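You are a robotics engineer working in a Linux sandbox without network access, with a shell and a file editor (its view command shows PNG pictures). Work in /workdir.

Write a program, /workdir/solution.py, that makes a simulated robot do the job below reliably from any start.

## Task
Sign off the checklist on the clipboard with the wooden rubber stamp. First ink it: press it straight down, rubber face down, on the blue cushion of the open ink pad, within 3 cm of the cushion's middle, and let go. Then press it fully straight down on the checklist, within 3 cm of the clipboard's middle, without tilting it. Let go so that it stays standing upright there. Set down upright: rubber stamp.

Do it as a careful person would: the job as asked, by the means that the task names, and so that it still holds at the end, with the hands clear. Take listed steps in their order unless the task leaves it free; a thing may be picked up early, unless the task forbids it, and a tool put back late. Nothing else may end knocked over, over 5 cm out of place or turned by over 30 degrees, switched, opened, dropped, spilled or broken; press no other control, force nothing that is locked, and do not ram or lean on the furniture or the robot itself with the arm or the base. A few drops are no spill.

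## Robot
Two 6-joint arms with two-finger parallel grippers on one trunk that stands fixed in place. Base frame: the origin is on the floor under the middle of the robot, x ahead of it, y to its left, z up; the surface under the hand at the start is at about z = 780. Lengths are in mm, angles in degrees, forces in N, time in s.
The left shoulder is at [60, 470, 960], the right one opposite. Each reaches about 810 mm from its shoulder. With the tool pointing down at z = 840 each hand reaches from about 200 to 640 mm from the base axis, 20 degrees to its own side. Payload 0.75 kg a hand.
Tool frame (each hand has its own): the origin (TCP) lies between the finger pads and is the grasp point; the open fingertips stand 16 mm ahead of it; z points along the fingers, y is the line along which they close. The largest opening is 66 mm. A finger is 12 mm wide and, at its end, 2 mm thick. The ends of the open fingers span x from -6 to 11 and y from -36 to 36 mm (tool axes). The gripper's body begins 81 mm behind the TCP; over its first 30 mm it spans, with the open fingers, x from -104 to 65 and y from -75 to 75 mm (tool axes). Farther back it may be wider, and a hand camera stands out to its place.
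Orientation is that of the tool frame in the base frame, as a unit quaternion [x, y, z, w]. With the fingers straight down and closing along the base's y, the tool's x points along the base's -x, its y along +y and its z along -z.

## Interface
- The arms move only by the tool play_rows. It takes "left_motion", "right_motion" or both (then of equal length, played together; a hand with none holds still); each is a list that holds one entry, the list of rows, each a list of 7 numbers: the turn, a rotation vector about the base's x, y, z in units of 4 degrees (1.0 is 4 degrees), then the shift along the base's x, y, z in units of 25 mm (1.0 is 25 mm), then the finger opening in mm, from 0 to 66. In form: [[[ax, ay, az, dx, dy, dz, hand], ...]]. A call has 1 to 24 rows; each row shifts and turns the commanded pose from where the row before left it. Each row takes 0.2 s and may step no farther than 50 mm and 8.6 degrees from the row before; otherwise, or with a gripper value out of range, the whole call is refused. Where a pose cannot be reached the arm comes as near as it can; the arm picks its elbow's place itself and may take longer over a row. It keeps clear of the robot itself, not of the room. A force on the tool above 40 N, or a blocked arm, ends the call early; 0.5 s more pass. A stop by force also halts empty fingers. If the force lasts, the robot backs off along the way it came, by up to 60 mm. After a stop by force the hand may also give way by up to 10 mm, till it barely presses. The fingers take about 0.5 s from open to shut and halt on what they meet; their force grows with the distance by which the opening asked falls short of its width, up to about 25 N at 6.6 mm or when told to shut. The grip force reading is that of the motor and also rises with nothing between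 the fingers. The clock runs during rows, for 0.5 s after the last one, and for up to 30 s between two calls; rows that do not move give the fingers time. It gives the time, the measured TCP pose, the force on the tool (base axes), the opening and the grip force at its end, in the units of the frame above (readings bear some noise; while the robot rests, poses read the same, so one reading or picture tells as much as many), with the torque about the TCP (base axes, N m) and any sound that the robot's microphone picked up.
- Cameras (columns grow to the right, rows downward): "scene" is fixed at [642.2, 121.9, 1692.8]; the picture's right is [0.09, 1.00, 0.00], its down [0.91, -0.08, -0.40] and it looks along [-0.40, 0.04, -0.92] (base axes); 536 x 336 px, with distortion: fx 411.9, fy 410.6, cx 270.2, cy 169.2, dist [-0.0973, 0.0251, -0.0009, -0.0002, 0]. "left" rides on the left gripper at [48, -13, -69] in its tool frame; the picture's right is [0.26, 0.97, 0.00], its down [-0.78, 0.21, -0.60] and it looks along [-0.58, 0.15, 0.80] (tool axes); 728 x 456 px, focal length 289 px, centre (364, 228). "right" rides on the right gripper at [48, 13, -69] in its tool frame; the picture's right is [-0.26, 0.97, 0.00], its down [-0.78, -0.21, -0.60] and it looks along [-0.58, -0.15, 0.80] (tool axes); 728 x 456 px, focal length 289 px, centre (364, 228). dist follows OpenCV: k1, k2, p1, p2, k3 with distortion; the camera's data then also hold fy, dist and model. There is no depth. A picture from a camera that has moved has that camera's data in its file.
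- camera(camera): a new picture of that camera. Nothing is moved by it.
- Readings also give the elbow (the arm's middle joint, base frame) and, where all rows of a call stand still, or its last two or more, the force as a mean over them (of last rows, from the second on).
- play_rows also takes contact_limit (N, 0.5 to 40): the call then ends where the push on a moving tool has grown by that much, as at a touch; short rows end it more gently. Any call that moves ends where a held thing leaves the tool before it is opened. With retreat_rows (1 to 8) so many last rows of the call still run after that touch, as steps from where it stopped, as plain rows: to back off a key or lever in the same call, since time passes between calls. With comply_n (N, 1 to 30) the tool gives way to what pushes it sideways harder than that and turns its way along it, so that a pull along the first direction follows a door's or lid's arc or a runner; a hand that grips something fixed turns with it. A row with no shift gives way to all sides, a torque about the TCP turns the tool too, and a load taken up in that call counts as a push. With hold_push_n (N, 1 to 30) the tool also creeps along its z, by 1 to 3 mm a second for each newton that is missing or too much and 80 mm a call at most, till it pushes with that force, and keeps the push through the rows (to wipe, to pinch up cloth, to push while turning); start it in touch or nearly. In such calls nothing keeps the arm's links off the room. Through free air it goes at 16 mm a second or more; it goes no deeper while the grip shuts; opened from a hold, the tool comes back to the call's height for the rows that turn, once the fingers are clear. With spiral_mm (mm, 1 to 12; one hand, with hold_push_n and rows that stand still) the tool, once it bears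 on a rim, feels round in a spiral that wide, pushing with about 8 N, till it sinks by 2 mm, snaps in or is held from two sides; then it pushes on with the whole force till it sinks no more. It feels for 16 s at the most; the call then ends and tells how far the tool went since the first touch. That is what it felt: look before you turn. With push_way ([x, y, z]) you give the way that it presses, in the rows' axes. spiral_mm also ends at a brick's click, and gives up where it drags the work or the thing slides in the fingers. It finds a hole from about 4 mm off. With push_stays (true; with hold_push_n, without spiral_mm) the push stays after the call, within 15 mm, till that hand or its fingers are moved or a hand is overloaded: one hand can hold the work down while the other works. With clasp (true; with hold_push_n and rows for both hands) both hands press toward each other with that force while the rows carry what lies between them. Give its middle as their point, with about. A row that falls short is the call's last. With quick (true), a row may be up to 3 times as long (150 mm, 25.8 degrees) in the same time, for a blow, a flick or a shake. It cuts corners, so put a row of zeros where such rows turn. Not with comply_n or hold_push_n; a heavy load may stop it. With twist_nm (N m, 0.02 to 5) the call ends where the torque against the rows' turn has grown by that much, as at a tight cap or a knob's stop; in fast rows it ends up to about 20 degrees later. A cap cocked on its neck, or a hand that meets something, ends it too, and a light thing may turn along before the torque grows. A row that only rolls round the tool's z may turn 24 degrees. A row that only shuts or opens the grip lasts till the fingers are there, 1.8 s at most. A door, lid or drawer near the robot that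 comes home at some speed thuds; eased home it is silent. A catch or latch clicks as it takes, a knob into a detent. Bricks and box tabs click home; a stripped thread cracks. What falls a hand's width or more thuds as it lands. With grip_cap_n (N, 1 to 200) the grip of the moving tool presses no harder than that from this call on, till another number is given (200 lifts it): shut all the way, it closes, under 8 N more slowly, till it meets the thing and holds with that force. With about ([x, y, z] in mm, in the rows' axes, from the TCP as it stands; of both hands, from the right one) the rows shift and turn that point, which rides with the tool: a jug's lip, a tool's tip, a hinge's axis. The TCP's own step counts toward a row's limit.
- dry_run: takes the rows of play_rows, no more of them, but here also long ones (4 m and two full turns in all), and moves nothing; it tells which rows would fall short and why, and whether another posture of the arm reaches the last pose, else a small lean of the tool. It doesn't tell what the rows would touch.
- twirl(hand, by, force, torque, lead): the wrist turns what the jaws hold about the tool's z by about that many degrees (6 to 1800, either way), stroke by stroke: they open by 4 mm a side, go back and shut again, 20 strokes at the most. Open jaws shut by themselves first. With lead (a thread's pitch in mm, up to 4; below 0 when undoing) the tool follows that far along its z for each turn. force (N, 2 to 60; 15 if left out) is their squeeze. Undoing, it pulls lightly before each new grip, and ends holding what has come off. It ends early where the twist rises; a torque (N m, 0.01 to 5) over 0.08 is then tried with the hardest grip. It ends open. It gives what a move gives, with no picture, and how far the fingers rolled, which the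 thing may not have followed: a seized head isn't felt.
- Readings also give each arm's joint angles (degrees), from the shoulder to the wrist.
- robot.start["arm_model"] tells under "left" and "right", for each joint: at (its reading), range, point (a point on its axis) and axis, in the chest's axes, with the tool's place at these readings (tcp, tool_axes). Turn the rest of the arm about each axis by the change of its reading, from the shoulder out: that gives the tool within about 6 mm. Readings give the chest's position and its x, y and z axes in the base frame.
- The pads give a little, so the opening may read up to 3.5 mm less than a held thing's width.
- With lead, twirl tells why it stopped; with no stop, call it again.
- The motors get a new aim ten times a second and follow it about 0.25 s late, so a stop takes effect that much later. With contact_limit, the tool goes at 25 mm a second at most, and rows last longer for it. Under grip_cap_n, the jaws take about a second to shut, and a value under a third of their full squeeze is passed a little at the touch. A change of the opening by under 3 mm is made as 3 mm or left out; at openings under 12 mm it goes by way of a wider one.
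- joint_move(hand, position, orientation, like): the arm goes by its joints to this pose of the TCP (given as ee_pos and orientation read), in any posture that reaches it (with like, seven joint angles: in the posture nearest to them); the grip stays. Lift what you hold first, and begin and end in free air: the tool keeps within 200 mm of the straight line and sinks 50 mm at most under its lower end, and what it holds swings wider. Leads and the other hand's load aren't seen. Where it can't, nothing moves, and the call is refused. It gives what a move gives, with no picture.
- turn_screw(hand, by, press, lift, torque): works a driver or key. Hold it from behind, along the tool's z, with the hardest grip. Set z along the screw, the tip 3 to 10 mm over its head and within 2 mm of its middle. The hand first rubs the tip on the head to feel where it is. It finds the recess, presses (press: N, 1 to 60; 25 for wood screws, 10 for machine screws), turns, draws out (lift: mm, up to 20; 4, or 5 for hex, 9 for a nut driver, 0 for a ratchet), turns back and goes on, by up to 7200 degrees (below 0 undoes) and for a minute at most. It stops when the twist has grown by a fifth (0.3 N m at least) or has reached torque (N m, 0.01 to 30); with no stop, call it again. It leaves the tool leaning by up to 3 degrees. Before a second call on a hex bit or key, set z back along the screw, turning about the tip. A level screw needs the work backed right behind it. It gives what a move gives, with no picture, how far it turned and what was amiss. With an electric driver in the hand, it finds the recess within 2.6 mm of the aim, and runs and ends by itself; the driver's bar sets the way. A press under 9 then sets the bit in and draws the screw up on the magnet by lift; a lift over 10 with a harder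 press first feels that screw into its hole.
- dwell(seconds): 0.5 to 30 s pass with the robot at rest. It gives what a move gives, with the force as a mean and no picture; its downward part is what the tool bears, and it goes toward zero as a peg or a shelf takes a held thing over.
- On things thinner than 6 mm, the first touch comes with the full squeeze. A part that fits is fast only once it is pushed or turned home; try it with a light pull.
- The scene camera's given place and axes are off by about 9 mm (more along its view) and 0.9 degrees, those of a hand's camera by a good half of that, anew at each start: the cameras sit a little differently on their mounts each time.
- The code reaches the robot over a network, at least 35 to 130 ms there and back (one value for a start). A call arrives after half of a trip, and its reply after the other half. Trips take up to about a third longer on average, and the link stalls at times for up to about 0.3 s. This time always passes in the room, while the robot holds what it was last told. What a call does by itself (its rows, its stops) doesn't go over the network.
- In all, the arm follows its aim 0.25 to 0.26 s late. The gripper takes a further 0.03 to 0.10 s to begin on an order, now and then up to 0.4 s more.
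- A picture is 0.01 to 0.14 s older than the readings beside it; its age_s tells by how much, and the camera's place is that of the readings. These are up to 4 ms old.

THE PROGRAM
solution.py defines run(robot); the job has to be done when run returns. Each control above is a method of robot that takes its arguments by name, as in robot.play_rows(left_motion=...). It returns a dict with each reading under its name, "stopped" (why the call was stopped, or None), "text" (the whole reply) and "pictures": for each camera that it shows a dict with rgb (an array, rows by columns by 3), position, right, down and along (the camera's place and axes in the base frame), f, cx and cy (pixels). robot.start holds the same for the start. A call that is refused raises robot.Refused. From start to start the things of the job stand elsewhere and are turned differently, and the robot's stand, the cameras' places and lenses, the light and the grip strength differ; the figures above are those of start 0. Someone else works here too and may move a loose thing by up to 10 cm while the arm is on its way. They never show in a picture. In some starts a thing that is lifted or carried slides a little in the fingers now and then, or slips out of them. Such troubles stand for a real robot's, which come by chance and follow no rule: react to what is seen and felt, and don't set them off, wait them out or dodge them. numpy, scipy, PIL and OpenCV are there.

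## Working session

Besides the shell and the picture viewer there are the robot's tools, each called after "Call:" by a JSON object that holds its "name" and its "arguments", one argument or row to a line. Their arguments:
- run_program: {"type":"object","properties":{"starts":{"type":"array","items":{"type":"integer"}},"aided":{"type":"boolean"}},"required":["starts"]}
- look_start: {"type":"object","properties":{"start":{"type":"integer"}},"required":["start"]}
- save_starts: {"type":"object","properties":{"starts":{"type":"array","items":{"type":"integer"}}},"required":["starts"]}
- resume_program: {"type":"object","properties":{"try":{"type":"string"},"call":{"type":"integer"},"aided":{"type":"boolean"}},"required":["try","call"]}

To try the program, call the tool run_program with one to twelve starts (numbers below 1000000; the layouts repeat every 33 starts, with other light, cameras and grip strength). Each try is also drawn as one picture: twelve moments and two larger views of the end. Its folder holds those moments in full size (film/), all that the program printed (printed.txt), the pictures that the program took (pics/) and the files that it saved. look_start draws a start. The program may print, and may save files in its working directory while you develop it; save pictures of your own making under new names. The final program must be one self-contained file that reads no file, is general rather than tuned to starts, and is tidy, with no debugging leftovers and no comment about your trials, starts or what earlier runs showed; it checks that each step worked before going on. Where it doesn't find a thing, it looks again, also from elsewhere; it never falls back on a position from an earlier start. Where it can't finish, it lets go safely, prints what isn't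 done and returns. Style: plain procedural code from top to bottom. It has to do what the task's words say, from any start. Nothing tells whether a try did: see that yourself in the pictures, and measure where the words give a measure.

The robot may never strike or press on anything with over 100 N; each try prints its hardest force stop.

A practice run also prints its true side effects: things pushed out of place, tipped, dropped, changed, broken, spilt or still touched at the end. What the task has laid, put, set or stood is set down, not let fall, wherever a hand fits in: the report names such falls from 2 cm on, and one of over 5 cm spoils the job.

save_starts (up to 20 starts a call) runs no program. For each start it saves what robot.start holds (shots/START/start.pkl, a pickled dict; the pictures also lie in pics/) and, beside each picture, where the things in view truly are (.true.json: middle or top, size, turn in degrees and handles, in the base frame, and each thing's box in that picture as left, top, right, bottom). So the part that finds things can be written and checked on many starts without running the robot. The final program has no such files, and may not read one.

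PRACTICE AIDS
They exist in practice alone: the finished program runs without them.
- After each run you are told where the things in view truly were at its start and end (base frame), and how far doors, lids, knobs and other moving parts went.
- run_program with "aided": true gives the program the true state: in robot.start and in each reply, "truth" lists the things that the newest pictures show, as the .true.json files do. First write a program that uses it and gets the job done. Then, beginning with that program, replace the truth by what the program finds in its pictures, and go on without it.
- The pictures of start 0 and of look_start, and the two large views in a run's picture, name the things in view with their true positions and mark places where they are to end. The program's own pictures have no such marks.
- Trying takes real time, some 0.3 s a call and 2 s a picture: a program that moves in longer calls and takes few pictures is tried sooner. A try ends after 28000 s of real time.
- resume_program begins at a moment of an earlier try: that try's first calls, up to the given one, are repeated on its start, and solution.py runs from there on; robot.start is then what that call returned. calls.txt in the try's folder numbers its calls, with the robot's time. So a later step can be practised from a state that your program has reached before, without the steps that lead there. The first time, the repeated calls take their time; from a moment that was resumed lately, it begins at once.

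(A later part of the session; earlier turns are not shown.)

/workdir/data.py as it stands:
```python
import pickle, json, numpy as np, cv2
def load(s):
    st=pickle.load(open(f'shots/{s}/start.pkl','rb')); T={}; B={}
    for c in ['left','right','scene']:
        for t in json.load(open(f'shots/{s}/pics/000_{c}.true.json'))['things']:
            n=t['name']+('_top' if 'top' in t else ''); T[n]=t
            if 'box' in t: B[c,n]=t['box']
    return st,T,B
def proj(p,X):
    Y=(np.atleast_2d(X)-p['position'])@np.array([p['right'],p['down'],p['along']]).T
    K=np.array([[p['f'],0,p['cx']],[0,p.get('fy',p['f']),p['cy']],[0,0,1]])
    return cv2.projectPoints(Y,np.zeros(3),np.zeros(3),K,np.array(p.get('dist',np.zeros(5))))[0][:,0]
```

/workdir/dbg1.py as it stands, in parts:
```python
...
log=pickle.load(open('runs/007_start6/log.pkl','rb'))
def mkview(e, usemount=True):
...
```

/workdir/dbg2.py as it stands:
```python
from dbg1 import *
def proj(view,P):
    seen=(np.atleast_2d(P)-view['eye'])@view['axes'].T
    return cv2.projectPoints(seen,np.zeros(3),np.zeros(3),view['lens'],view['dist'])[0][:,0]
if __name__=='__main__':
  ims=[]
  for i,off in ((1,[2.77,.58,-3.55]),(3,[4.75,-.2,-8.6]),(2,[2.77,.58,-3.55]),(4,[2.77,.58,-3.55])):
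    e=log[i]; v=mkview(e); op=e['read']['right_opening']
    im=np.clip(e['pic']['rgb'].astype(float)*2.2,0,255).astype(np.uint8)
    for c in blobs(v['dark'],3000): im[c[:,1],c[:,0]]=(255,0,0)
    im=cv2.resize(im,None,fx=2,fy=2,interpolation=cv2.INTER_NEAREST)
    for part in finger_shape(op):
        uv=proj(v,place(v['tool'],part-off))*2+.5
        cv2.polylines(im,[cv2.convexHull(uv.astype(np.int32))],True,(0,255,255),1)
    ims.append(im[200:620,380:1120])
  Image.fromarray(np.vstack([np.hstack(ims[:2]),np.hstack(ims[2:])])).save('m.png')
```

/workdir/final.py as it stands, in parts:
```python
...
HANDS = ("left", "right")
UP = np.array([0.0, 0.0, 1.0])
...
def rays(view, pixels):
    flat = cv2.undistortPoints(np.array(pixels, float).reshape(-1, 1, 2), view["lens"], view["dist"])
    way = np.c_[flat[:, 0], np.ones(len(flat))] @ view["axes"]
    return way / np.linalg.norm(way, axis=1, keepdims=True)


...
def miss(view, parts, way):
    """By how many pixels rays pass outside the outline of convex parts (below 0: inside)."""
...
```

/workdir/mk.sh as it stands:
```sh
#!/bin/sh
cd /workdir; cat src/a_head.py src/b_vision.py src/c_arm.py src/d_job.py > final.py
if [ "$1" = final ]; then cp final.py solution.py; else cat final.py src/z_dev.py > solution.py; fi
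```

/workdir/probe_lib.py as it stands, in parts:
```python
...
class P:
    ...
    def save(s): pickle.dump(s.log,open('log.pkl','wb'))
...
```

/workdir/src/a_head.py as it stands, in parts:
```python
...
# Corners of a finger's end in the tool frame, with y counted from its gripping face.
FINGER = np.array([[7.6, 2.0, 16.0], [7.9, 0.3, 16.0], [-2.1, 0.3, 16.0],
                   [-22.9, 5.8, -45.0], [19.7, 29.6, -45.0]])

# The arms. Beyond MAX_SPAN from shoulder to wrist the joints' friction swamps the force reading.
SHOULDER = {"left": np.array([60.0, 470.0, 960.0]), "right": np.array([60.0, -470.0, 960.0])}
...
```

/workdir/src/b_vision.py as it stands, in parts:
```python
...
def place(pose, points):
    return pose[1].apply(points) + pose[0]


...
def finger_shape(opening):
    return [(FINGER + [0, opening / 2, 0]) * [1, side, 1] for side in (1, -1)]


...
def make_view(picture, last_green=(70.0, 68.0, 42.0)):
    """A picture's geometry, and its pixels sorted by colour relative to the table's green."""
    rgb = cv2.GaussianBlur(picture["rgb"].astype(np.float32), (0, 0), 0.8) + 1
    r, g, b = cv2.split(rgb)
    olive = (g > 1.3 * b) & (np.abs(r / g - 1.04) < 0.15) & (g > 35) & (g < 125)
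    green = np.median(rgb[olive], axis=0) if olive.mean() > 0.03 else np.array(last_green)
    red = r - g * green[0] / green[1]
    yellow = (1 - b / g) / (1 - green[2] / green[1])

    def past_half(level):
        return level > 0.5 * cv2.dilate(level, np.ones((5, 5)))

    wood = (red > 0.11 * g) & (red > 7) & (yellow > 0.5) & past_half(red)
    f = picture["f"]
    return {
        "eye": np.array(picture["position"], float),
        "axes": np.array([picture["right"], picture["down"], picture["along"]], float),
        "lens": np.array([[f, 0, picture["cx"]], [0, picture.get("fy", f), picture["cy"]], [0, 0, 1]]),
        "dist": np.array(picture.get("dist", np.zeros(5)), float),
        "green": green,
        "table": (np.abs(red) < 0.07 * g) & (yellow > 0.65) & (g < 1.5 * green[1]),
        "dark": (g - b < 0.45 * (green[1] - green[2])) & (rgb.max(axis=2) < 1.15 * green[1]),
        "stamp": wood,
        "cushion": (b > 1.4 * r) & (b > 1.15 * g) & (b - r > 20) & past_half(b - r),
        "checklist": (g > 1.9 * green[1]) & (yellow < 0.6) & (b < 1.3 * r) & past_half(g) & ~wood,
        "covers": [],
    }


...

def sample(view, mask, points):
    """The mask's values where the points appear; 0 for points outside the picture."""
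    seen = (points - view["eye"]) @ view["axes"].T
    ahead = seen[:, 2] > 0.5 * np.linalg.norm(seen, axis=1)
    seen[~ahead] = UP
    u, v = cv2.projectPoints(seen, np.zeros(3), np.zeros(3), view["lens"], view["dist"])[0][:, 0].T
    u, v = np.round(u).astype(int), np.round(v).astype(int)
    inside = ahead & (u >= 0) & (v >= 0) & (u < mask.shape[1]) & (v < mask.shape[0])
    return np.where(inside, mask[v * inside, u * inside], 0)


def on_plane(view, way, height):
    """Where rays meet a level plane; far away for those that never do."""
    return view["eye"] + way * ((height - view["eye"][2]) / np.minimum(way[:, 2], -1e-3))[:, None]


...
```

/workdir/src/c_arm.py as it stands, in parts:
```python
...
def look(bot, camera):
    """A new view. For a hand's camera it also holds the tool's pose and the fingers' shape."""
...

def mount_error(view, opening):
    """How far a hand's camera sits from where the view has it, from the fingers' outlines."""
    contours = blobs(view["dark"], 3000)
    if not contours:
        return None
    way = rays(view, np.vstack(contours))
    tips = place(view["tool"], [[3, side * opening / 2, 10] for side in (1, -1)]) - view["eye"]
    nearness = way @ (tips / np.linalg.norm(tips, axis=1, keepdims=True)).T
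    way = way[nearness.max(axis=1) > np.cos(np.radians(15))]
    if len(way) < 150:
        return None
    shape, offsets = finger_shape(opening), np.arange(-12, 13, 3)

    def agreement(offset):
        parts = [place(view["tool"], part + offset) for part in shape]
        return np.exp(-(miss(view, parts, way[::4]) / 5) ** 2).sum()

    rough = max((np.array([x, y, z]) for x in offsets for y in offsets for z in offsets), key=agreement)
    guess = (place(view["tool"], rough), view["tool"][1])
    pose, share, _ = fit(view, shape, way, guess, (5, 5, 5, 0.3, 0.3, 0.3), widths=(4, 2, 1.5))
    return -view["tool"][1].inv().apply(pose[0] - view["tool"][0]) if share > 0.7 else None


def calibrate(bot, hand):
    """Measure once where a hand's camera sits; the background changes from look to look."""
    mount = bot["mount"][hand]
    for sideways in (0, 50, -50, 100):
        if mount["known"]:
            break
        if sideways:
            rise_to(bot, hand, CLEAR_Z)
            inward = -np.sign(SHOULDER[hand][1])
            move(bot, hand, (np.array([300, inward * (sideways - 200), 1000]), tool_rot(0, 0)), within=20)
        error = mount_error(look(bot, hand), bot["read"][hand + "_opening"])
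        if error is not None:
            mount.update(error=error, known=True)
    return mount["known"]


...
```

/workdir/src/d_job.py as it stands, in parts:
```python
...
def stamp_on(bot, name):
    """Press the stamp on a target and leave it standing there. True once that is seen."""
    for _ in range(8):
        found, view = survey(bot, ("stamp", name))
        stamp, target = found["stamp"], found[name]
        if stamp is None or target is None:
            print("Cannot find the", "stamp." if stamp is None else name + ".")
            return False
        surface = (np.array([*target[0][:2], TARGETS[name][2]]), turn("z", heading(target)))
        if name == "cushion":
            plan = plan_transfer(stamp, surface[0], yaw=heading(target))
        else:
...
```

View /workdir/m.png

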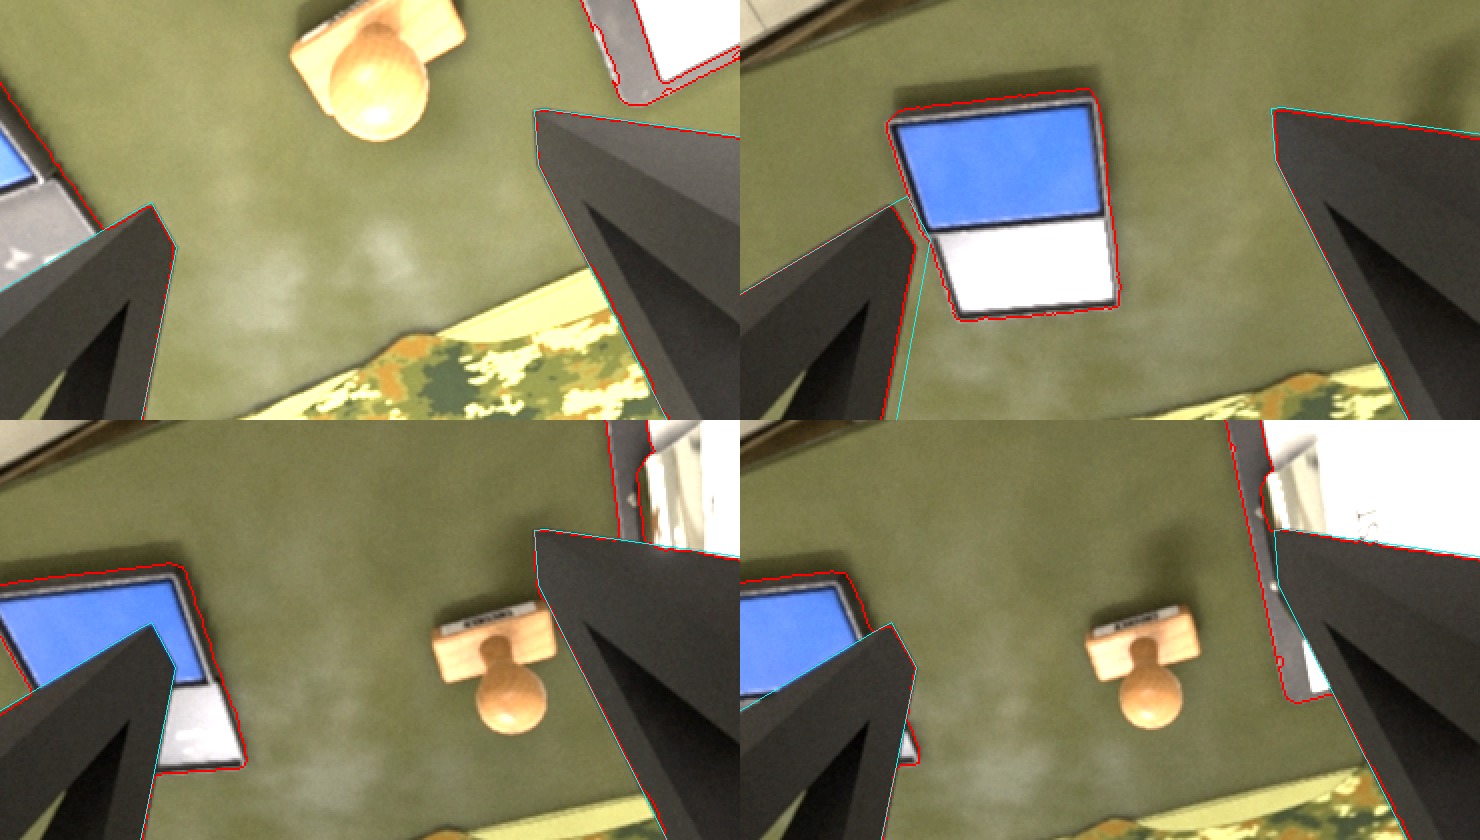

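```bash
cd /workdir && python - <<'E'
import re
s=open('src/c_arm.py').read()
a=s.index('def mount_error'); b=s.index('def calibrate')
s=s[:a]+'''def mount_error(view):
    """How far a hand's camera sits from where the view has it, from the fingers' outlines."""
    points, outward = [], []
    for finger in view["covers"][:2]:
        for a, b, length in ((0, 4, 0.3), (1, 2, 1.0), (2, 3, 0.5)):
            normal = np.cross(finger[a] - view["eye"], finger[b] - view["eye"])
            normal *= np.sign(normal @ (finger[a] - finger.mean(axis=0))) / np.linalg.norm(normal)
            points += list(finger[a] + np.linspace(0, length, 16)[:, None] * (finger[b] - finger[a]))
            outward += [normal] * 16
    error = np.zeros(3)
    for step, band in ((1.5, 1.5), (0.4, 0.7), (0.1, 0.5)):
        errors = error + step * (np.indices((17, 17, 17)).reshape(3, -1).T - 8)
        moved = np.array(points) - view["tool"][1].apply(errors)[:, None]
        dark = cv2.GaussianBlur(view["dark"].astype(np.float32), (0, 0), 1.5 * band)
        inside, outside = (sample(view, dark, (moved + side * band * np.array(outward)).reshape(-1, 3))
                           for side in (-1, 1))
        contrast = (inside - outside).reshape(len(errors), 6, 16).mean(axis=2)
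        best = contrast.sum(axis=1).argmax()
        error = errors[best]
    return error if contrast[best].min() > 0.25 and contrast[best].mean() > 0.6 else None


'''+s[b:]
s=s.replace('mount_error(look(bot, hand), bot["read"][hand + "_opening"])','mount_error(look(bot, hand))')
open('src/c_arm.py','w').write(s)
s=open('src/b_vision.py').read()
s=s.replace('''"dark": (g - b < 0.45 * (green[1] - green[2])) & (rgb.max(axis=2) < 1.15 * green[1]),''','''"dark": (np.abs(g - b) < 0.45 * (green[1] - green[2])) & (rgb.max(axis=2) < 1.15 * green[1]),''')
a=s.index('def sample'); b=s.index('def on_plane')
s=s[:a]+'''def sample(view, mask, points):
    """The mask's values where the points appear; 0 for points outside the picture."""
    seen = (points - view["eye"]) @ view["axes"].T
    ahead = seen[:, 2] > 0.5 * np.linalg.norm(seen, axis=1)
    seen[~ahead] = UP
    if view["dist"].any():
        pixels = cv2.projectPoints(seen, np.zeros(3), np.zeros(3), view["lens"], view["dist"])[0][:, 0]
    else:
        pixels = (seen / seen[:, 2:]) @ view["lens"][:2].T
    u, v = np.round(pixels).astype(int).T
    inside = ahead & (u >= 0) & (v >= 0) & (u < mask.shape[1]) & (v < mask.shape[0])
    return np.where(inside, mask[v * inside, u * inside], 0)


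'''+s[b:]
open('src/b_vision.py','w').write(s)
E
./mk.sh; cat > dbg3.py <<'E'
from dbg1 import *
from data import load
import time
for i in (1,2,3,4,6,7): t=time.time(); print(mount_error(mkview(log[i])), round(time.time()-t,2))
cal=pickle.load(open('fingcal.pkl','rb'))
D=[]
for s in range(40):
    st,_,_=load(s)
    for h in HANDS:
        v=make_view(st['pictures'][h]); v['tool']=(np.array(st[h+'_ee_pos']),Rot.from_quat(st[h+'_orientation']))
        v['covers']=[place(v['tool'],p) for p in finger_shape(st[h+'_opening'])]
        e=mount_error(v)
        if e is None: print(s,h,None); continue
        d=e-cal[s,h][:3]; D.append(d)
        if abs(d).max()>1.5: print(s,h,e.round(1),cal[s,h].round(1))
print(np.mean(D,0),np.std(D,0),len(D))
E
python dbg3.py
```

```text
[ 2.7  0.6 -3.3] 0.29
[ 2.9  0.7 -3.2] 0.21
[ 2.9  0.7 -3.6] 0.2
None 0.21
[ 2.6  0.6 -3.4] 0.21
[ 2.9  0.7 -3.2] 0.21
1 right None
3 right [  1.1   3.6 -14. ] [-3.9  5.  -2.5 -0.1 -0.1 -0. ]
4 left [ 8.6  5.6 -7.1] [ 3.   2.8  1.6 -0.   0.1 -0. ]
8 left [  6.1   0.2 -11.2] [ 1.1 -1.3  0.1  0.   0.   0. ]
10 right [  2.    2.5 -10.6] [ 0.2  3.2 -1.1 -0.1  0.  -0. ]
11 left [  6.4  -2.7 -14.6] [ 4.2 -2.7 -9.9  0.   0.  -0.1]
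11 right [ 7.5  2.7 -5.5] [ 6.9  1.4 -0.1  0.   0.1 -0.1]
13 left [ 5.1  0.3 -6.1] [ 3.  -1.2 -1.2  0.1  0.  -0.1]
13 right [-8.2 -3.9 13.2] [-3.4 -5.8  0.3  0.1 -0.   0. ]
15 left [ 4.5 -3.2 -6.7] [ 3.9 -4.1 -2.7  0.2  0.  -0.1]
16 left [-4.8  0.8  6.5] [-3.3  2.3  0.5 -0.  -0.   0.1]
17 left [-1.9 -2.   5.1] [-2.1 -0.8  3.1 -0.   0.   0.1]
18 right [-5.2 -2.6 -8.5] [-3.7 -1.6 -6.4  0.  -0.1  0.1]
20 right [ 6.9 -1.8 -6.8] [ 5.  -0.  -1.8 -0.1  0.   0.2]
22 right [  8.5   2.9 -13.4] [ 3.1  3.7 -0.6 -0.1  0.   0. ]
24 right [-3.9  0.3  6.3] [-1.8 -1.  -0.2  0.1 -0.  -0. ]
25 left [ 4.3 -1.3 -8.4] [ 1.  -2.5 -0.7  0.  -0.   0. ]
26 left [ 4.2 -1.3 -7.4] [ 2.   1.3 -2.7 -0.1  0.   0.1]
27 right None
37 left [ 3.8 -5.4 -8.4] [ 0.8 -5.9 -3.1  0.2  0.  -0.1]
38 left [  3.9  -5.2 -14.3] [-0.4 -2.8 -0.6  0.  -0.   0.1]
39 left [  8.1   5.5 -10.1] [ 4.2  4.3  1.5 -0.   0.1 -0.1]
[ 0.47214829 -0.00689945 -1.35220005] [1.68520997 0.98906598 4.0278461 ] 78
```

```bash
cd /workdir && cat > dbg4.py <<'E'
from dbg2 import *
from data import load
cal=pickle.load(open('fingcal.pkl','rb'))
ims=[]
for s,h in ((3,'right'),(4,'left'),(13,'right'),(22,'right'),(16,'left'),(1,'right')):
    st,_,_=load(s)
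    v=make_view(st['pictures'][h]); v['tool']=(np.array(st[h+'_ee_pos']),Rot.from_quat(st[h+'_orientation']))
    v['covers']=[place(v['tool'],p) for p in finger_shape(st[h+'_opening'])]
    e=mount_error(v)
    im=np.clip(st['pictures'][h]['rgb'].astype(float)*2.0,0,255).astype(np.uint8)
    im[v['dark'],0]=120
    im=cv2.resize(im,None,fx=2,fy=2,interpolation=cv2.INTER_NEAREST)
    for off,col in ((e,(0,255,255)),(cal[s,h][:3],(255,255,0))):
      if off is not None:
       for part in finger_shape(66):
        uv=proj(v,place(v['tool'],part-off))*2+.5
        cv2.polylines(im,[cv2.convexHull(uv.astype(np.int32))],True,col,1)
    ims.append(im[220:580,360:1100])
Image.fromarray(np.vstack([np.hstack(ims[i:i+2]) for i in (0,2,4)])).save('m.png')
E
python dbg4.py
```

```text
(no output)
```

View /workdir/m.png

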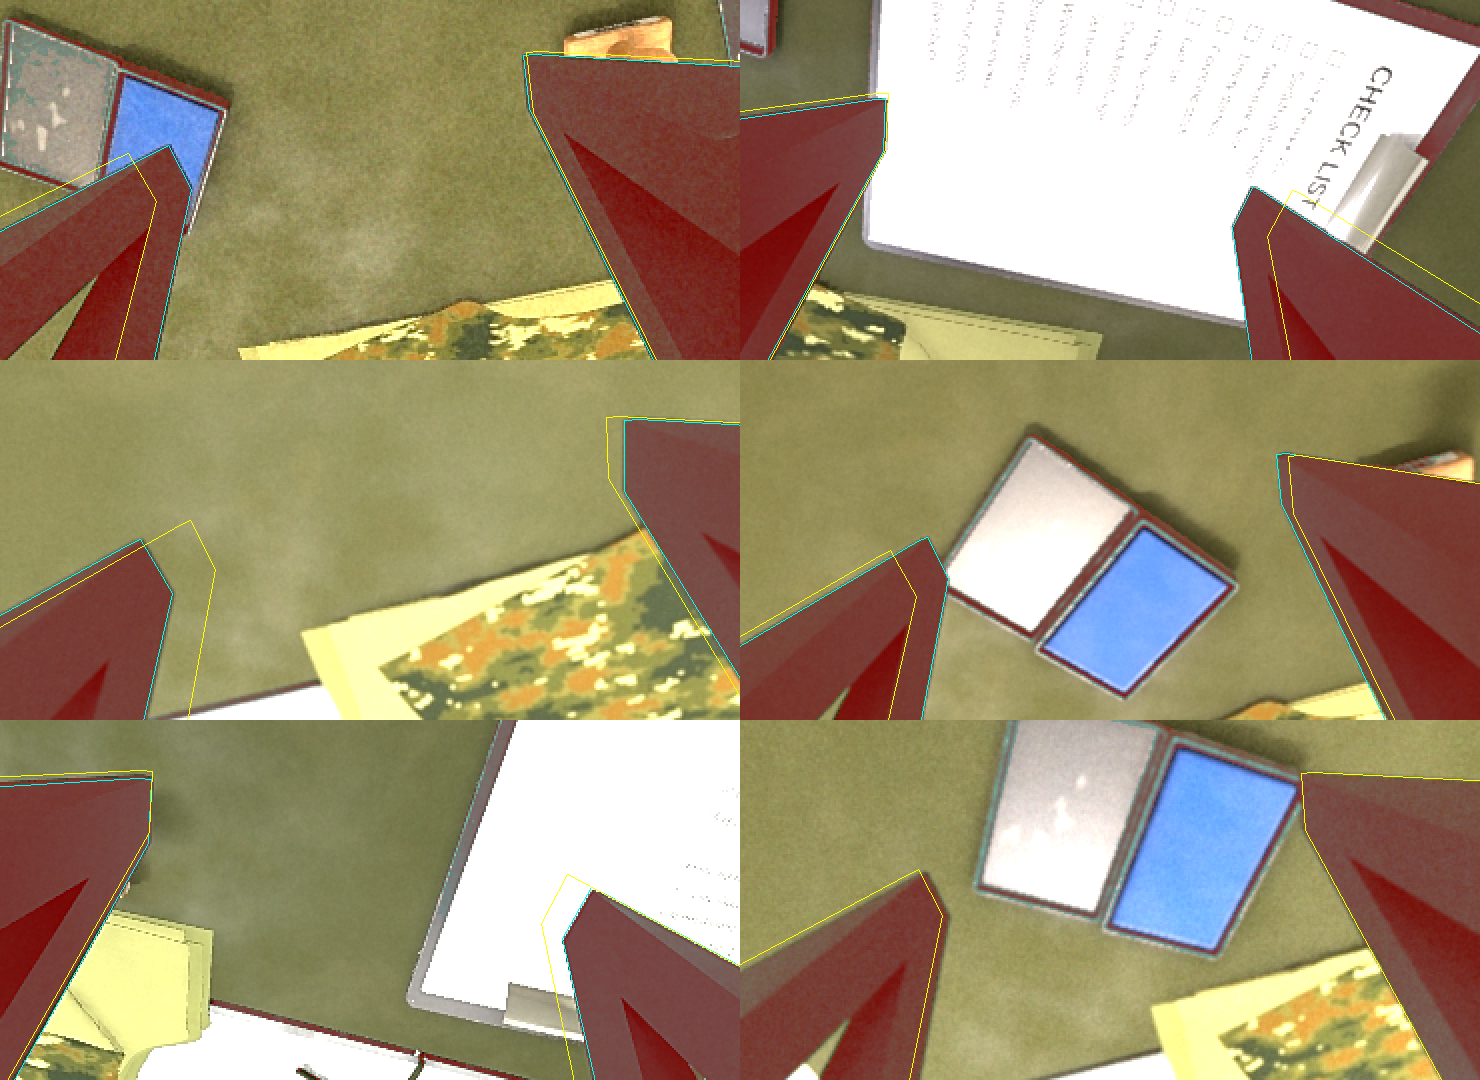

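```bash
cd /workdir && python - <<'E'
s=open('src/c_arm.py').read()
a=s.index('    error = np.zeros(3)\n    for step, band'); b=s.index('def calibrate')
s=s[:a]+'''    error = np.zeros(3)
    lattice = (np.indices((17, 17, 17)).reshape(3, -1).T - 8) * [1, 1, 2] @ view["axes"]
    for step, band in ((1.6, 1.5), (0.4, 0.8), (0.1, 0.7)):
        errors = error + step * lattice
        moved = np.array(points) - errors[:, None]
        dark = cv2.GaussianBlur(view["dark"].astype(np.float32), (0, 0), 1.5 * band)
        inside, outside = (sample(view, dark, (moved + side * band * np.array(outward)).reshape(-1, 3))
                           for side in (-1, 1))
        contrast = (inside - outside).reshape(len(errors), 6, 16).mean(axis=2)
        best = contrast.sum(axis=1).argmax()
        error = errors[best]
    global LASTC; LASTC=contrast[best]
    clear = contrast[best].min() > 0.25 and contrast[best].mean() > 0.6
    return view["tool"][1].inv().apply(error) if clear else None


'''+s[b:]
open('src/c_arm.py','w').write(s)
E
./mk.sh; cat > dbg3.py <<'E'
from dbg1 import *
import final
from data import load
import time
for i in (1,2,3,4,6,7): t=time.time(); print(mount_error(mkview(log[i])), final.LASTC.round(2))
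D=[];C=[]
for s in range(40):
    st,_,_=load(s)
    for h in HANDS:
        v=make_view(st['pictures'][h]); v['tool']=(np.array(st[h+'_ee_pos']),Rot.from_quat(st[h+'_orientation']))
        v['covers']=[place(v['tool'],p) for p in finger_shape(st[h+'_opening'])]
        e=mount_error(v); C.append((final.LASTC.min(),final.LASTC.mean()))
        if e is None: print(s,h,None,final.LASTC.round(2)); continue
        D.append(v['axes']@v['tool'][1].apply(e)*[1 if h=='left' else -1,1,1])
print(np.mean(D,0),np.std(D,0),np.abs(D).max(0),len(D)); print(np.sort(C,0)[:12].T.round(2))
for s in (11,19,29):
    st=pickle.load(open(f'shots/{s}/start.pkl','rb'))
    for e in pickle.load(open(f'runs/005_start{s}/log.pkl','rb')):
        if e['tag'].startswith('fingers'):
            h='left'; v=make_view(e['pic']); r=e['read']; v['tool']=(np.array(r[h+'_ee_pos']),Rot.from_quat(r[h+'_orientation']))
            v['covers']=[place(v['tool'],p) for p in finger_shape(r[h+'_opening'])]
            print(s,e['tag'],r[h+'_opening'],mount_error(v),final.LASTC.round(2))
E
python dbg3.py
```

```text
[ 2.6026927   0.58540971 -3.25206522] [0.98 0.93 0.96 0.82 0.87 0.91]
[ 2.88714841  0.76431342 -3.01324848] [0.61 0.89 0.95 0.91 0.84 0.79]
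[ 3.01376276  0.59100249 -3.45370831] [0.94 0.93 0.97 0.96 0.9  0.95]
None [0.94 0.08 0.6  0.78 0.92 0.85]
[ 2.60237072  0.5853603  -3.2517956 ] [0.95 0.93 0.96 0.81 0.88 0.89]
[ 2.77204783  0.73375993 -2.85285881] [0.68 0.89 0.96 0.88 0.88 0.77]
[-0.07749475  1.13242667 -2.37493151] [3.03555795 3.04390348 6.49722904] [ 8.99955746  9.70061012 16.00054759] 80
[[0.27 0.48 0.49 0.53 0.53 0.63 0.64 0.67 0.67 0.67 0.7  0.71]
 [0.8  0.82 0.82 0.83 0.83 0.84 0.84 0.84 0.84 0.84 0.84 0.87]]
11 fingers 66 66.0 [  6.10868451  -2.25686214 -13.61547982] [0.93 0.87 0.91 0.96 0.9  0.96]
11 fingers 50 50.0 None [0.95 0.76 0.86 0.85 0.15 0.59]
11 fingers 34 34.0 None [0.96 0.78 0.89 0.96 0.23 0.65]
11 fingers 18 18.0 [ 3.9593832 -1.5924815 -7.5633413] [0.96 0.79 0.93 0.97 0.8  0.42]
19 fingers 66 65.9 [-3.69556022 -0.67582806  0.21144746] [0.77 0.86 0.89 0.64 0.92 0.89]
19 fingers 50 49.9 None [0.84 0.56 0.8  0.62 0.64 0.17]
19 fingers 34 33.9 None [0.68 0.8  0.76 0.64 0.   0.77]
19 fingers 18 17.9 None [0.56 0.51 0.87 0.82 0.25 0.41]
29 fingers 66 66.0 [ 0.20698707 -3.16008412 -7.2228653 ] [0.95 0.87 0.93 0.97 0.93 0.96]
29 fingers 50 49.9 None [0.93 0.86 0.94 0.97 0.12 0.65]
29 fingers 34 34.0 None [0.96 0.86 0.93 0.89 0.24 0.68]
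29 fingers 18 17.9 [-1.29180229 -2.45721801 -3.69222205] [0.96 0.84 0.94 0.96 0.87 0.44]
```

```bash
cd /workdir && cat > fitfing2.py <<'E'
from dbg1 import *
import final,sys
from data import load
from scipy.optimize import least_squares
from scipy.sparse import lil_matrix
obs=[];ids={};X0=[]
def add(p,r,h,key):
    v=make_view(p); v['tool']=(np.array(r[h+'_ee_pos']),Rot.from_quat(r[h+'_orientation'])); op=r[h+'_opening']
    v['covers']=[place(v['tool'],q) for q in finger_shape(op)]
    if key not in ids: ids[key]=len(ids); X0.append(mount_error(v))
    e=X0[ids[key]]; R=v['tool'][1].inv()
    cs=cv2.findContours(v['dark'].astype(np.uint8),cv2.RETR_LIST,cv2.CHAIN_APPROX_NONE)[0]
    uv=np.vstack([c[:,0] for c in cs if len(c)>100]); way=R.apply(rays(v,uv)); eye=R.apply(v['eye']-v['tool'][0])
    vv=dict(eye=eye+e,lens=v['lens']); m=miss(vv,finger_shape(op),way)
    tips=np.array([[3,s*op/2,10] for s in(1,-1)])-vv['eye']; near=(way@(tips/np.linalg.norm(tips,axis=1,keepdims=True)).T).max(1)>np.cos(np.radians(14))
    way=way[(abs(m)<6)&near][::3]; A=R.apply(v['axes'])
    obs.append(dict(way=way,eye=eye,A=A,op=op,id=ids[key],lens=v['lens'],h=h,key=key))
for s in range(40):
    st,_,_=load(s)
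    for h in HANDS: add(st['pictures'][h],st,h,(s,h))
print([round(o['lens'][0,0]) for o in obs[:20]])
for s in (11,19,29):
    for e in pickle.load(open(f'runs/005_start{s}/log.pkl','rb')):
        if e['tag'] in ('fingers 66','fingers 50','fingers 34'): add(e['pic'],e['read'],'left',(s,'left'))
FS=float(sys.argv[1])
def model(m,op):
    V=np.array([[m[0],m[1],16],[m[2],m[3],16],[m[4],m[3],16],[m[5],m[6],-45],[m[7],m[8],-45]])
    return [(V+[0,op/2,0])*[1,s,1] for s in(1,-1)]
def one(m,o,x):
    c=o['way']@o['A'].T*[1,1,1+x[6]/100]; w=Rot.from_rotvec(x[3:6],degrees=True).apply(c@o['A']); w/=np.linalg.norm(w,axis=1,keepdims=True)
    return miss(dict(eye=o['eye']+x[:3],lens=o['lens']),model(m,o['op']),w)+.45
rob=lambda r,s: r/np.sqrt(1+(r/s)**2)
m=np.array([7.6,2,7.9,.3,-2.1,-22.9,5.8,19.7,29.6]); n=len(ids); X=np.c_[np.array(X0),np.zeros((n,4))]
N=[len(o['way']) for o in obs]; S=lil_matrix((sum(N)+7*n,9+7*n),dtype=int); S[:sum(N),:9]=1
for i,o in enumerate(obs): S[sum(N[:i]):sum(N[:i+1]),9+7*o['id']:16+7*o['id']]=1
for i in range(7*n): S[sum(N)+i,9+i]=1
v=np.r_[m,X.ravel()]
for sc in (2,1):
    f=lambda v: np.concatenate([rob(one(v[:9],o,v[9+7*o['id']:16+7*o['id']]),sc) for o in obs]+[(1.*v[9:].reshape(-1,7)/[3,3,5,.3,.3,.3,FS]).ravel()])
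    r=least_squares(f,v,jac_sparsity=S,max_nfev=25,x_scale=1.,tr_options=dict(atol=1e-10,btol=1e-10,maxiter=3000)); v=r.x; print(v[:9].round(2),r.cost)
X=v[9:].reshape(-1,7); C=np.array([o['A']@X[o['id'],:3] for o in obs[:80]])
print('mean',X.mean(0).round(2),'sd',X.std(0).round(2)); print('cam',C.mean(0).round(2),C.std(0).round(2), 'corr along/f',np.corrcoef(C[:,2],X[:80,6])[0,1])
print([(o['op'],round(float(np.median(abs(one(v[:9],o,X[o['id']])))),2)) for o in obs[76:]])
E
(python fitfing2.py 0.01 > o1.txt & python fitfing2.py 3 > o2.txt; wait); cat o1.txt o2.txt; nproc
```

```text
[289, 289, 289, 289, 289, 289, 289, 289, 289, 289, 289, 289, 289, 289, 289, 289, 289, 289, 289, 289]
[  7.12   2.43   7.55   0.2   -2.38 -24.51   6.31  19.98  27.33] 1786.6213348419396
[  7.49   2.2    7.95  -0.12  -1.88 -24.02   5.97  20.2   27.53] 1042.3048093403677
mean [ 0.   -0.26 -1.6   0.01 -0.   -0.01 -0.  ] sd [4.09 3.01 5.64 0.18 0.15 0.25 0.  ]
cam [ 0.04  0.93 -1.31] [2.88 2.94 6.39] corr along/f 0.7601880906814384
[(66.1, 0.22), (66.1, 0.28), (65.9, 0.2), (65.9, 0.21), (66.0, 0.25), (50.0, 0.29), (34.0, 0.74), (65.9, 0.52), (49.9, 0.85), (33.9, 0.58), (66.0, 0.24), (49.9, 0.65), (34.0, 0.35)]
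[289, 289, 289, 289, 289, 289, 289, 289, 289, 289, 289, 289, 289, 289, 289, 289, 289, 289, 289, 289]
[  7.09   2.57   7.52   0.31  -2.44 -24.29   6.27  20.25  26.53] 1748.5688791713992
[ 7.540e+00  2.420e+00  8.020e+00  2.000e-02 -1.840e+00 -2.374e+01
  5.940e+00  2.059e+01  2.652e+01] 1008.6943066006982
mean [-0.   -0.22 -1.61  0.   -0.   -0.   -0.37] sd [3.56 2.95 4.84 0.17 0.1  0.25 1.68]
cam [ 0.04  0.94 -1.31] [2.88 2.97 5.26] corr along/f 0.6426528240427306
[(66.1, 0.24), (66.1, 0.28), (65.9, 0.19), (65.9, 0.21), (66.0, 0.26), (50.0, 0.3), (34.0, 0.66), (65.9, 0.49), (49.9, 0.8), (33.9, 0.58), (66.0, 0.24), (49.9, 0.61), (34.0, 0.35)]
2
```

```bash
cd /workdir && python - <<'E'
s=open('src/c_arm.py').read()
s=s.replace("    global LASTC; LASTC=contrast[best]\n","")
s=s.replace("clear = contrast[best].min() > 0.25 and contrast[best].mean() > 0.6","clear = contrast[best].min() > 0.25 and contrast[best].mean() > 0.7")
open('src/c_arm.py','w').write(s)
s=open('src/a_head.py').read()
a=s.index('FINGER = '); b=s.index('# The arms.')
s=s[:a]+'''FINGER = np.array([[7.5, 2.2, 16.0], [7.9, -0.1, 16.0], [-1.9, -0.1, 16.0],
                   [-24.0, 6.0, -45.0], [20.2, 27.5, -45.0]])

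'''+s[b:]
open('src/a_head.py','w').write(s)
s=open('src/d_job.py').read()
s=s.replace("for _ in range(8):\n        found","for _ in range(3):\n        found")
open('src/d_job.py','w').write(s)
E
./mk.sh
```

```text
(no output)
```

Call:
{"name": "run_program", "arguments": {
  "starts": [6],
  "aided": true
}}

```text
start 6: the program ran to its end; ended at 207 s after 187 calls; force stops 0; side effects: none; picture: runs/008_start6/film.png
truly, at the start (base frame, mm): rubber stamp middle [436.0, -122.0, 819.0], turned -90.0 degrees; ink pad top [367.0, -327.0, 794.0], turned -101.0 degrees; clipboard middle [399.0, 110.0, 789.0], turned -178.0 degrees; ink pad middle [403.0, -334.0, 788.0], turned -101.0 degrees
truly, at the end (base frame, mm): rubber stamp middle [400.0, 100.0, 823.0], turned -106.0 degrees; ink pad top [367.0, -327.0, 794.0], turned -101.0 degrees; clipboard middle [399.0, 110.0, 789.0], turned -178.0 degrees; ink pad middle [403.0, -334.0, 788.0], turned -101.0 degrees
Not done: the stamp is inked, but does not stand pressed on the checklist.
```

```bash
cd /workdir && cat runs/008_start6/trace.txt | head -120
```

```text
   6.6 PIC 0 scene true stamp [436.0, -122.0, 819.0] yaw -90.0 tilt 0
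   6.6 find_stamp [442.8, -119.4, 783.1] z[-0.3, -0.0] yaw 92
   6.6 find_target cushion [372.8, -318.3, 798.0] z[-0.2, 0.1] yaw 78
   6.6 plan_transfer right tilt 0 cost 1 grip [444.2, -119.7, 847.0] z[0.0, -0.0] yaw 167 end yaw 78
  11.4 PIC 1 right true stamp [436.0, -122.0, 819.0] yaw -90.0 tilt 0
  11.4 mount_error [ 2.2  0.5 -2.3]
  12.6 PIC 2 right true stamp [436.0, -122.0, 819.0] yaw -90.0 tilt 0
  12.6 find_stamp [441.3, -114.9, 778.9] z[-3.1, -0.5] yaw 95
  15.2 PIC 3 right true stamp [436.0, -122.0, 819.0] yaw -90.0 tilt 0
  15.2 track_stamp [439.5, -116.7, 778.7] z[-2.8, -0.6] yaw 94 knob in tool [0.5, 0.1, 41.2]
  17.5 PIC 4 right true stamp [436.0, -122.0, 819.0] yaw -90.0 tilt 0
  17.5 track_stamp [438.5, -116.9, 778.4] z[-2.8, -0.7] yaw 94 knob in tool [2.6, -0.5, -0.6]
  19.7 set_fingers 0.0 -> 26.9 at [438.4, -117.9, 836.4]
  26.9 PIC 5 right true stamp [361.0, -320.0, 869.0] yaw -107.0 tilt 3
  26.9 track_stamp [363.5, -318.5, 828.2] z[-0.7, 0.5] yaw 77 knob in tool [2.4, -0.7, -1.8]
  26.9 find_target cushion [368.4, -322.9, 800.2] z[-2.9, -2.8] yaw 83
  29.7 PIC 6 right true stamp [363.0, -327.0, 861.0] yaw -101.0 tilt 3
  29.7 track_stamp [367.3, -324.5, 819.8] z[-3.1, -2.9] yaw 83 knob in tool [2.4, -0.8, -1.6]
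  29.7 find_target cushion [367.7, -325.0, 799.3] z[-2.9, -3.3] yaw 83
  29.7 line_up 20.444493688492578
  44.6 press_down (np.float64(20.444493688492578), 12.0) True at [366.4, -327.2, 847.3]
  45.7 set_fingers 66.0 -> 66.0 at [365.8, -329.1, 847.1]
  48.4 transfer cushion True
  49.6 PIC 7 right true stamp [362.0, -329.0, 833.0] yaw -102.0 tilt 0
  49.6 find_stamp [376.0, -325.2, 786.9] z[-4.0, -0.0] yaw 82
  49.6 find_target cushion [368.6, -320.0, 805.4] z[-5.8, -1.3] yaw 83
  49.6 stands_on True
  52.6 PIC 8 scene true stamp [362.0, -329.0, 833.0] yaw -102.0 tilt 0
  52.6 find_stamp [370.9, -326.8, 783.6] z[-0.1, 0.0] yaw 93
  52.6 find_target checklist [406.8, 115.3, 782.7] z[-0.5, 0.1] yaw 92
  52.6 plan_transfer right tilt 35 cost 74 grip [371.1, -325.6, 847.9] z[6.9, 32.1] yaw -102 end yaw 75
  57.9 PIC 9 right true stamp [362.0, -329.0, 833.0] yaw -102.0 tilt 0
  57.9 find_stamp [364.6, -325.3, 786.4] z[-3.9, -3.9] yaw 80
  61.1 PIC 10 right true stamp [362.0, -329.0, 833.0] yaw -102.0 tilt 0
  61.1 track_stamp [365.1, -326.7, 790.3] z[-3.9, -2.8] yaw 81 knob in tool [-1.8, 0.3, 40.6]
  62.6 PIC 11 right true stamp [362.0, -329.0, 833.0] yaw -102.0 tilt 0
  62.6 track_stamp [364.6, -326.8, 790.6] z[-3.7, -0.9] yaw 80 knob in tool [0.8, 0.2, 0.6]
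  64.2 set_fingers 0.0 -> 26.9 at [360.6, -326.7, 850.6]
  72.6 PIC 12 right true stamp [403.0, 100.0, 862.0] yaw -107.0 tilt 4
  72.6 track_stamp [404.1, 106.6, 823.5] z[0.7, 7.0] yaw 75 knob in tool [-3.2, -1.2, 3.5]
  72.6 find_target checklist [402.1, 121.8, 786.5] z[-3.4, -0.3] yaw 95
  75.8 PIC 13 right true stamp [399.0, 110.0, 842.0] yaw -104.0 tilt 3
  75.8 track_stamp [401.7, 121.3, 804.9] z[-2.9, 1.4] yaw 78 knob in tool [-3.5, -1.4, 3.8]
  75.8 find_target checklist [400.9, 121.2, 787.5] z[-3.9, -0.0] yaw 94
  75.8 line_up 17.362319988118536
 100.1 press_down (np.float64(17.362319988118536), 12.0) True at [392.2, 111.4, 845.0]
 101.2 set_fingers 66.0 -> 65.8 at [389.0, 108.1, 838.5]
 104.1 transfer checklist True
 105.3 PIC 14 right true stamp [395.0, 103.0, 823.0] yaw -105.0 tilt 0
 105.3 find_stamp [400.7, 114.7, 782.7] z[-2.3, 4.9] yaw 76
 105.3 find_target checklist [371.0, 131.0, 800.7] z[-7.2, 8.5] yaw 83
 105.3 stands_on False
 112.2 PIC 15 scene true stamp [395.0, 103.0, 823.0] yaw -105.0 tilt 0
 112.2 find_stamp [402.9, 103.3, 782.2] z[-0.3, 0.0] yaw 81
 112.2 find_target checklist [406.8, 115.1, 782.7] z[-0.6, 0.1] yaw 92
 112.2 plan_transfer left tilt 0 cost 0 grip [403.4, 101.9, 847.0] z[0.0, -0.0] yaw 111 end yaw 75
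 116.8 PIC 16 left true stamp [395.0, 103.0, 823.0] yaw -105.0 tilt 0
 116.8 mount_error [-3.7  1.2  4.6]
 117.9 PIC 17 left true stamp [395.0, 103.0, 823.0] yaw -105.0 tilt 0
 117.9 find_stamp [397.9, 93.5, 773.9] z[-0.9, 0.1] yaw 76
 120.7 PIC 18 left true stamp [395.0, 103.0, 823.0] yaw -105.0 tilt 0
 120.7 track_stamp [396.5, 97.1, 779.0] z[-1.0, 0.5] yaw 76 knob in tool [8.7, -1.5, 40.3]
 125.2 PIC 19 left true stamp [395.0, 103.0, 823.0] yaw -105.0 tilt 0
 125.2 track_stamp [396.7, 98.0, 780.4] z[-1.2, 0.2] yaw 75 knob in tool [2.8, 0.2, -0.7]
 126.5 set_fingers 0.0 -> 26.7 at [396.6, 96.6, 839.2]
 129.8 PIC 20 left true stamp [401.0, 114.0, 868.0] yaw -105.0 tilt 1
 129.8 track_stamp [402.4, 108.7, 825.5] z[-0.8, 0.4] yaw 75 knob in tool [2.9, 0.7, -0.9]
 129.8 find_target checklist None
 129.8 line_up None
 147.1 press_down (38.0, 3.0) True at [396.3, 95.5, 839.7]
 148.7 set_fingers 66.0 -> 65.8 at [396.2, 95.5, 839.7]
 151.6 transfer checklist False
 157.4 PIC 21 scene true stamp [396.0, 102.0, 823.0] yaw -105.0 tilt 0
 157.4 find_stamp [404.2, 102.2, 782.0] z[-0.4, 0.0] yaw 78
 157.4 find_target checklist [406.9, 115.2, 782.7] z[-0.5, 0.1] yaw 92
 157.4 plan_transfer left tilt 0 cost 0 grip [404.3, 100.7, 847.0] z[0.0, -0.0] yaw 93 end yaw 75
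 163.4 PIC 22 left true stamp [396.0, 102.0, 823.0] yaw -105.0 tilt 0
 163.4 find_stamp [396.4, 91.8, 773.9] z[-0.3, -0.0] yaw 75
 165.5 PIC 23 left true stamp [396.0, 102.0, 823.0] yaw -105.0 tilt 0
 165.5 track_stamp [396.2, 96.2, 778.1] z[-0.5, -0.2] yaw 75 knob in tool [5.2, 0.6, 39.1]
 171.6 PIC 24 left true stamp [396.0, 102.0, 823.0] yaw -105.0 tilt 0
 171.6 track_stamp [396.3, 96.8, 780.3] z[-0.6, 0.1] yaw 75 knob in tool [2.9, 0.8, -4.4]
 175.6 PIC 25 left true stamp [396.0, 102.0, 823.0] yaw -105.0 tilt 0
 175.6 track_stamp [396.2, 96.6, 780.0] z[-0.6, 0.1] yaw 75 knob in tool [2.1, -0.8, 0.5]
 177.1 set_fingers 0.0 -> 27.6 at [398.7, 93.3, 843.7]
 179.9 PIC 26 left true stamp [398.0, 119.0, 864.0] yaw -106.0 tilt 5
 179.9 track_stamp [395.6, 114.5, 821.1] z[2.9, -1.0] yaw 74 knob in tool [3.6, 0.5, 2.1]
 179.9 find_target checklist None
 179.9 line_up None
 196.3 press_down (38.0, 3.0) True at [401.0, 91.6, 842.8]
 198.3 set_fingers 66.0 -> 65.5 at [400.9, 91.7, 842.8]
 201.2 transfer checklist False
```

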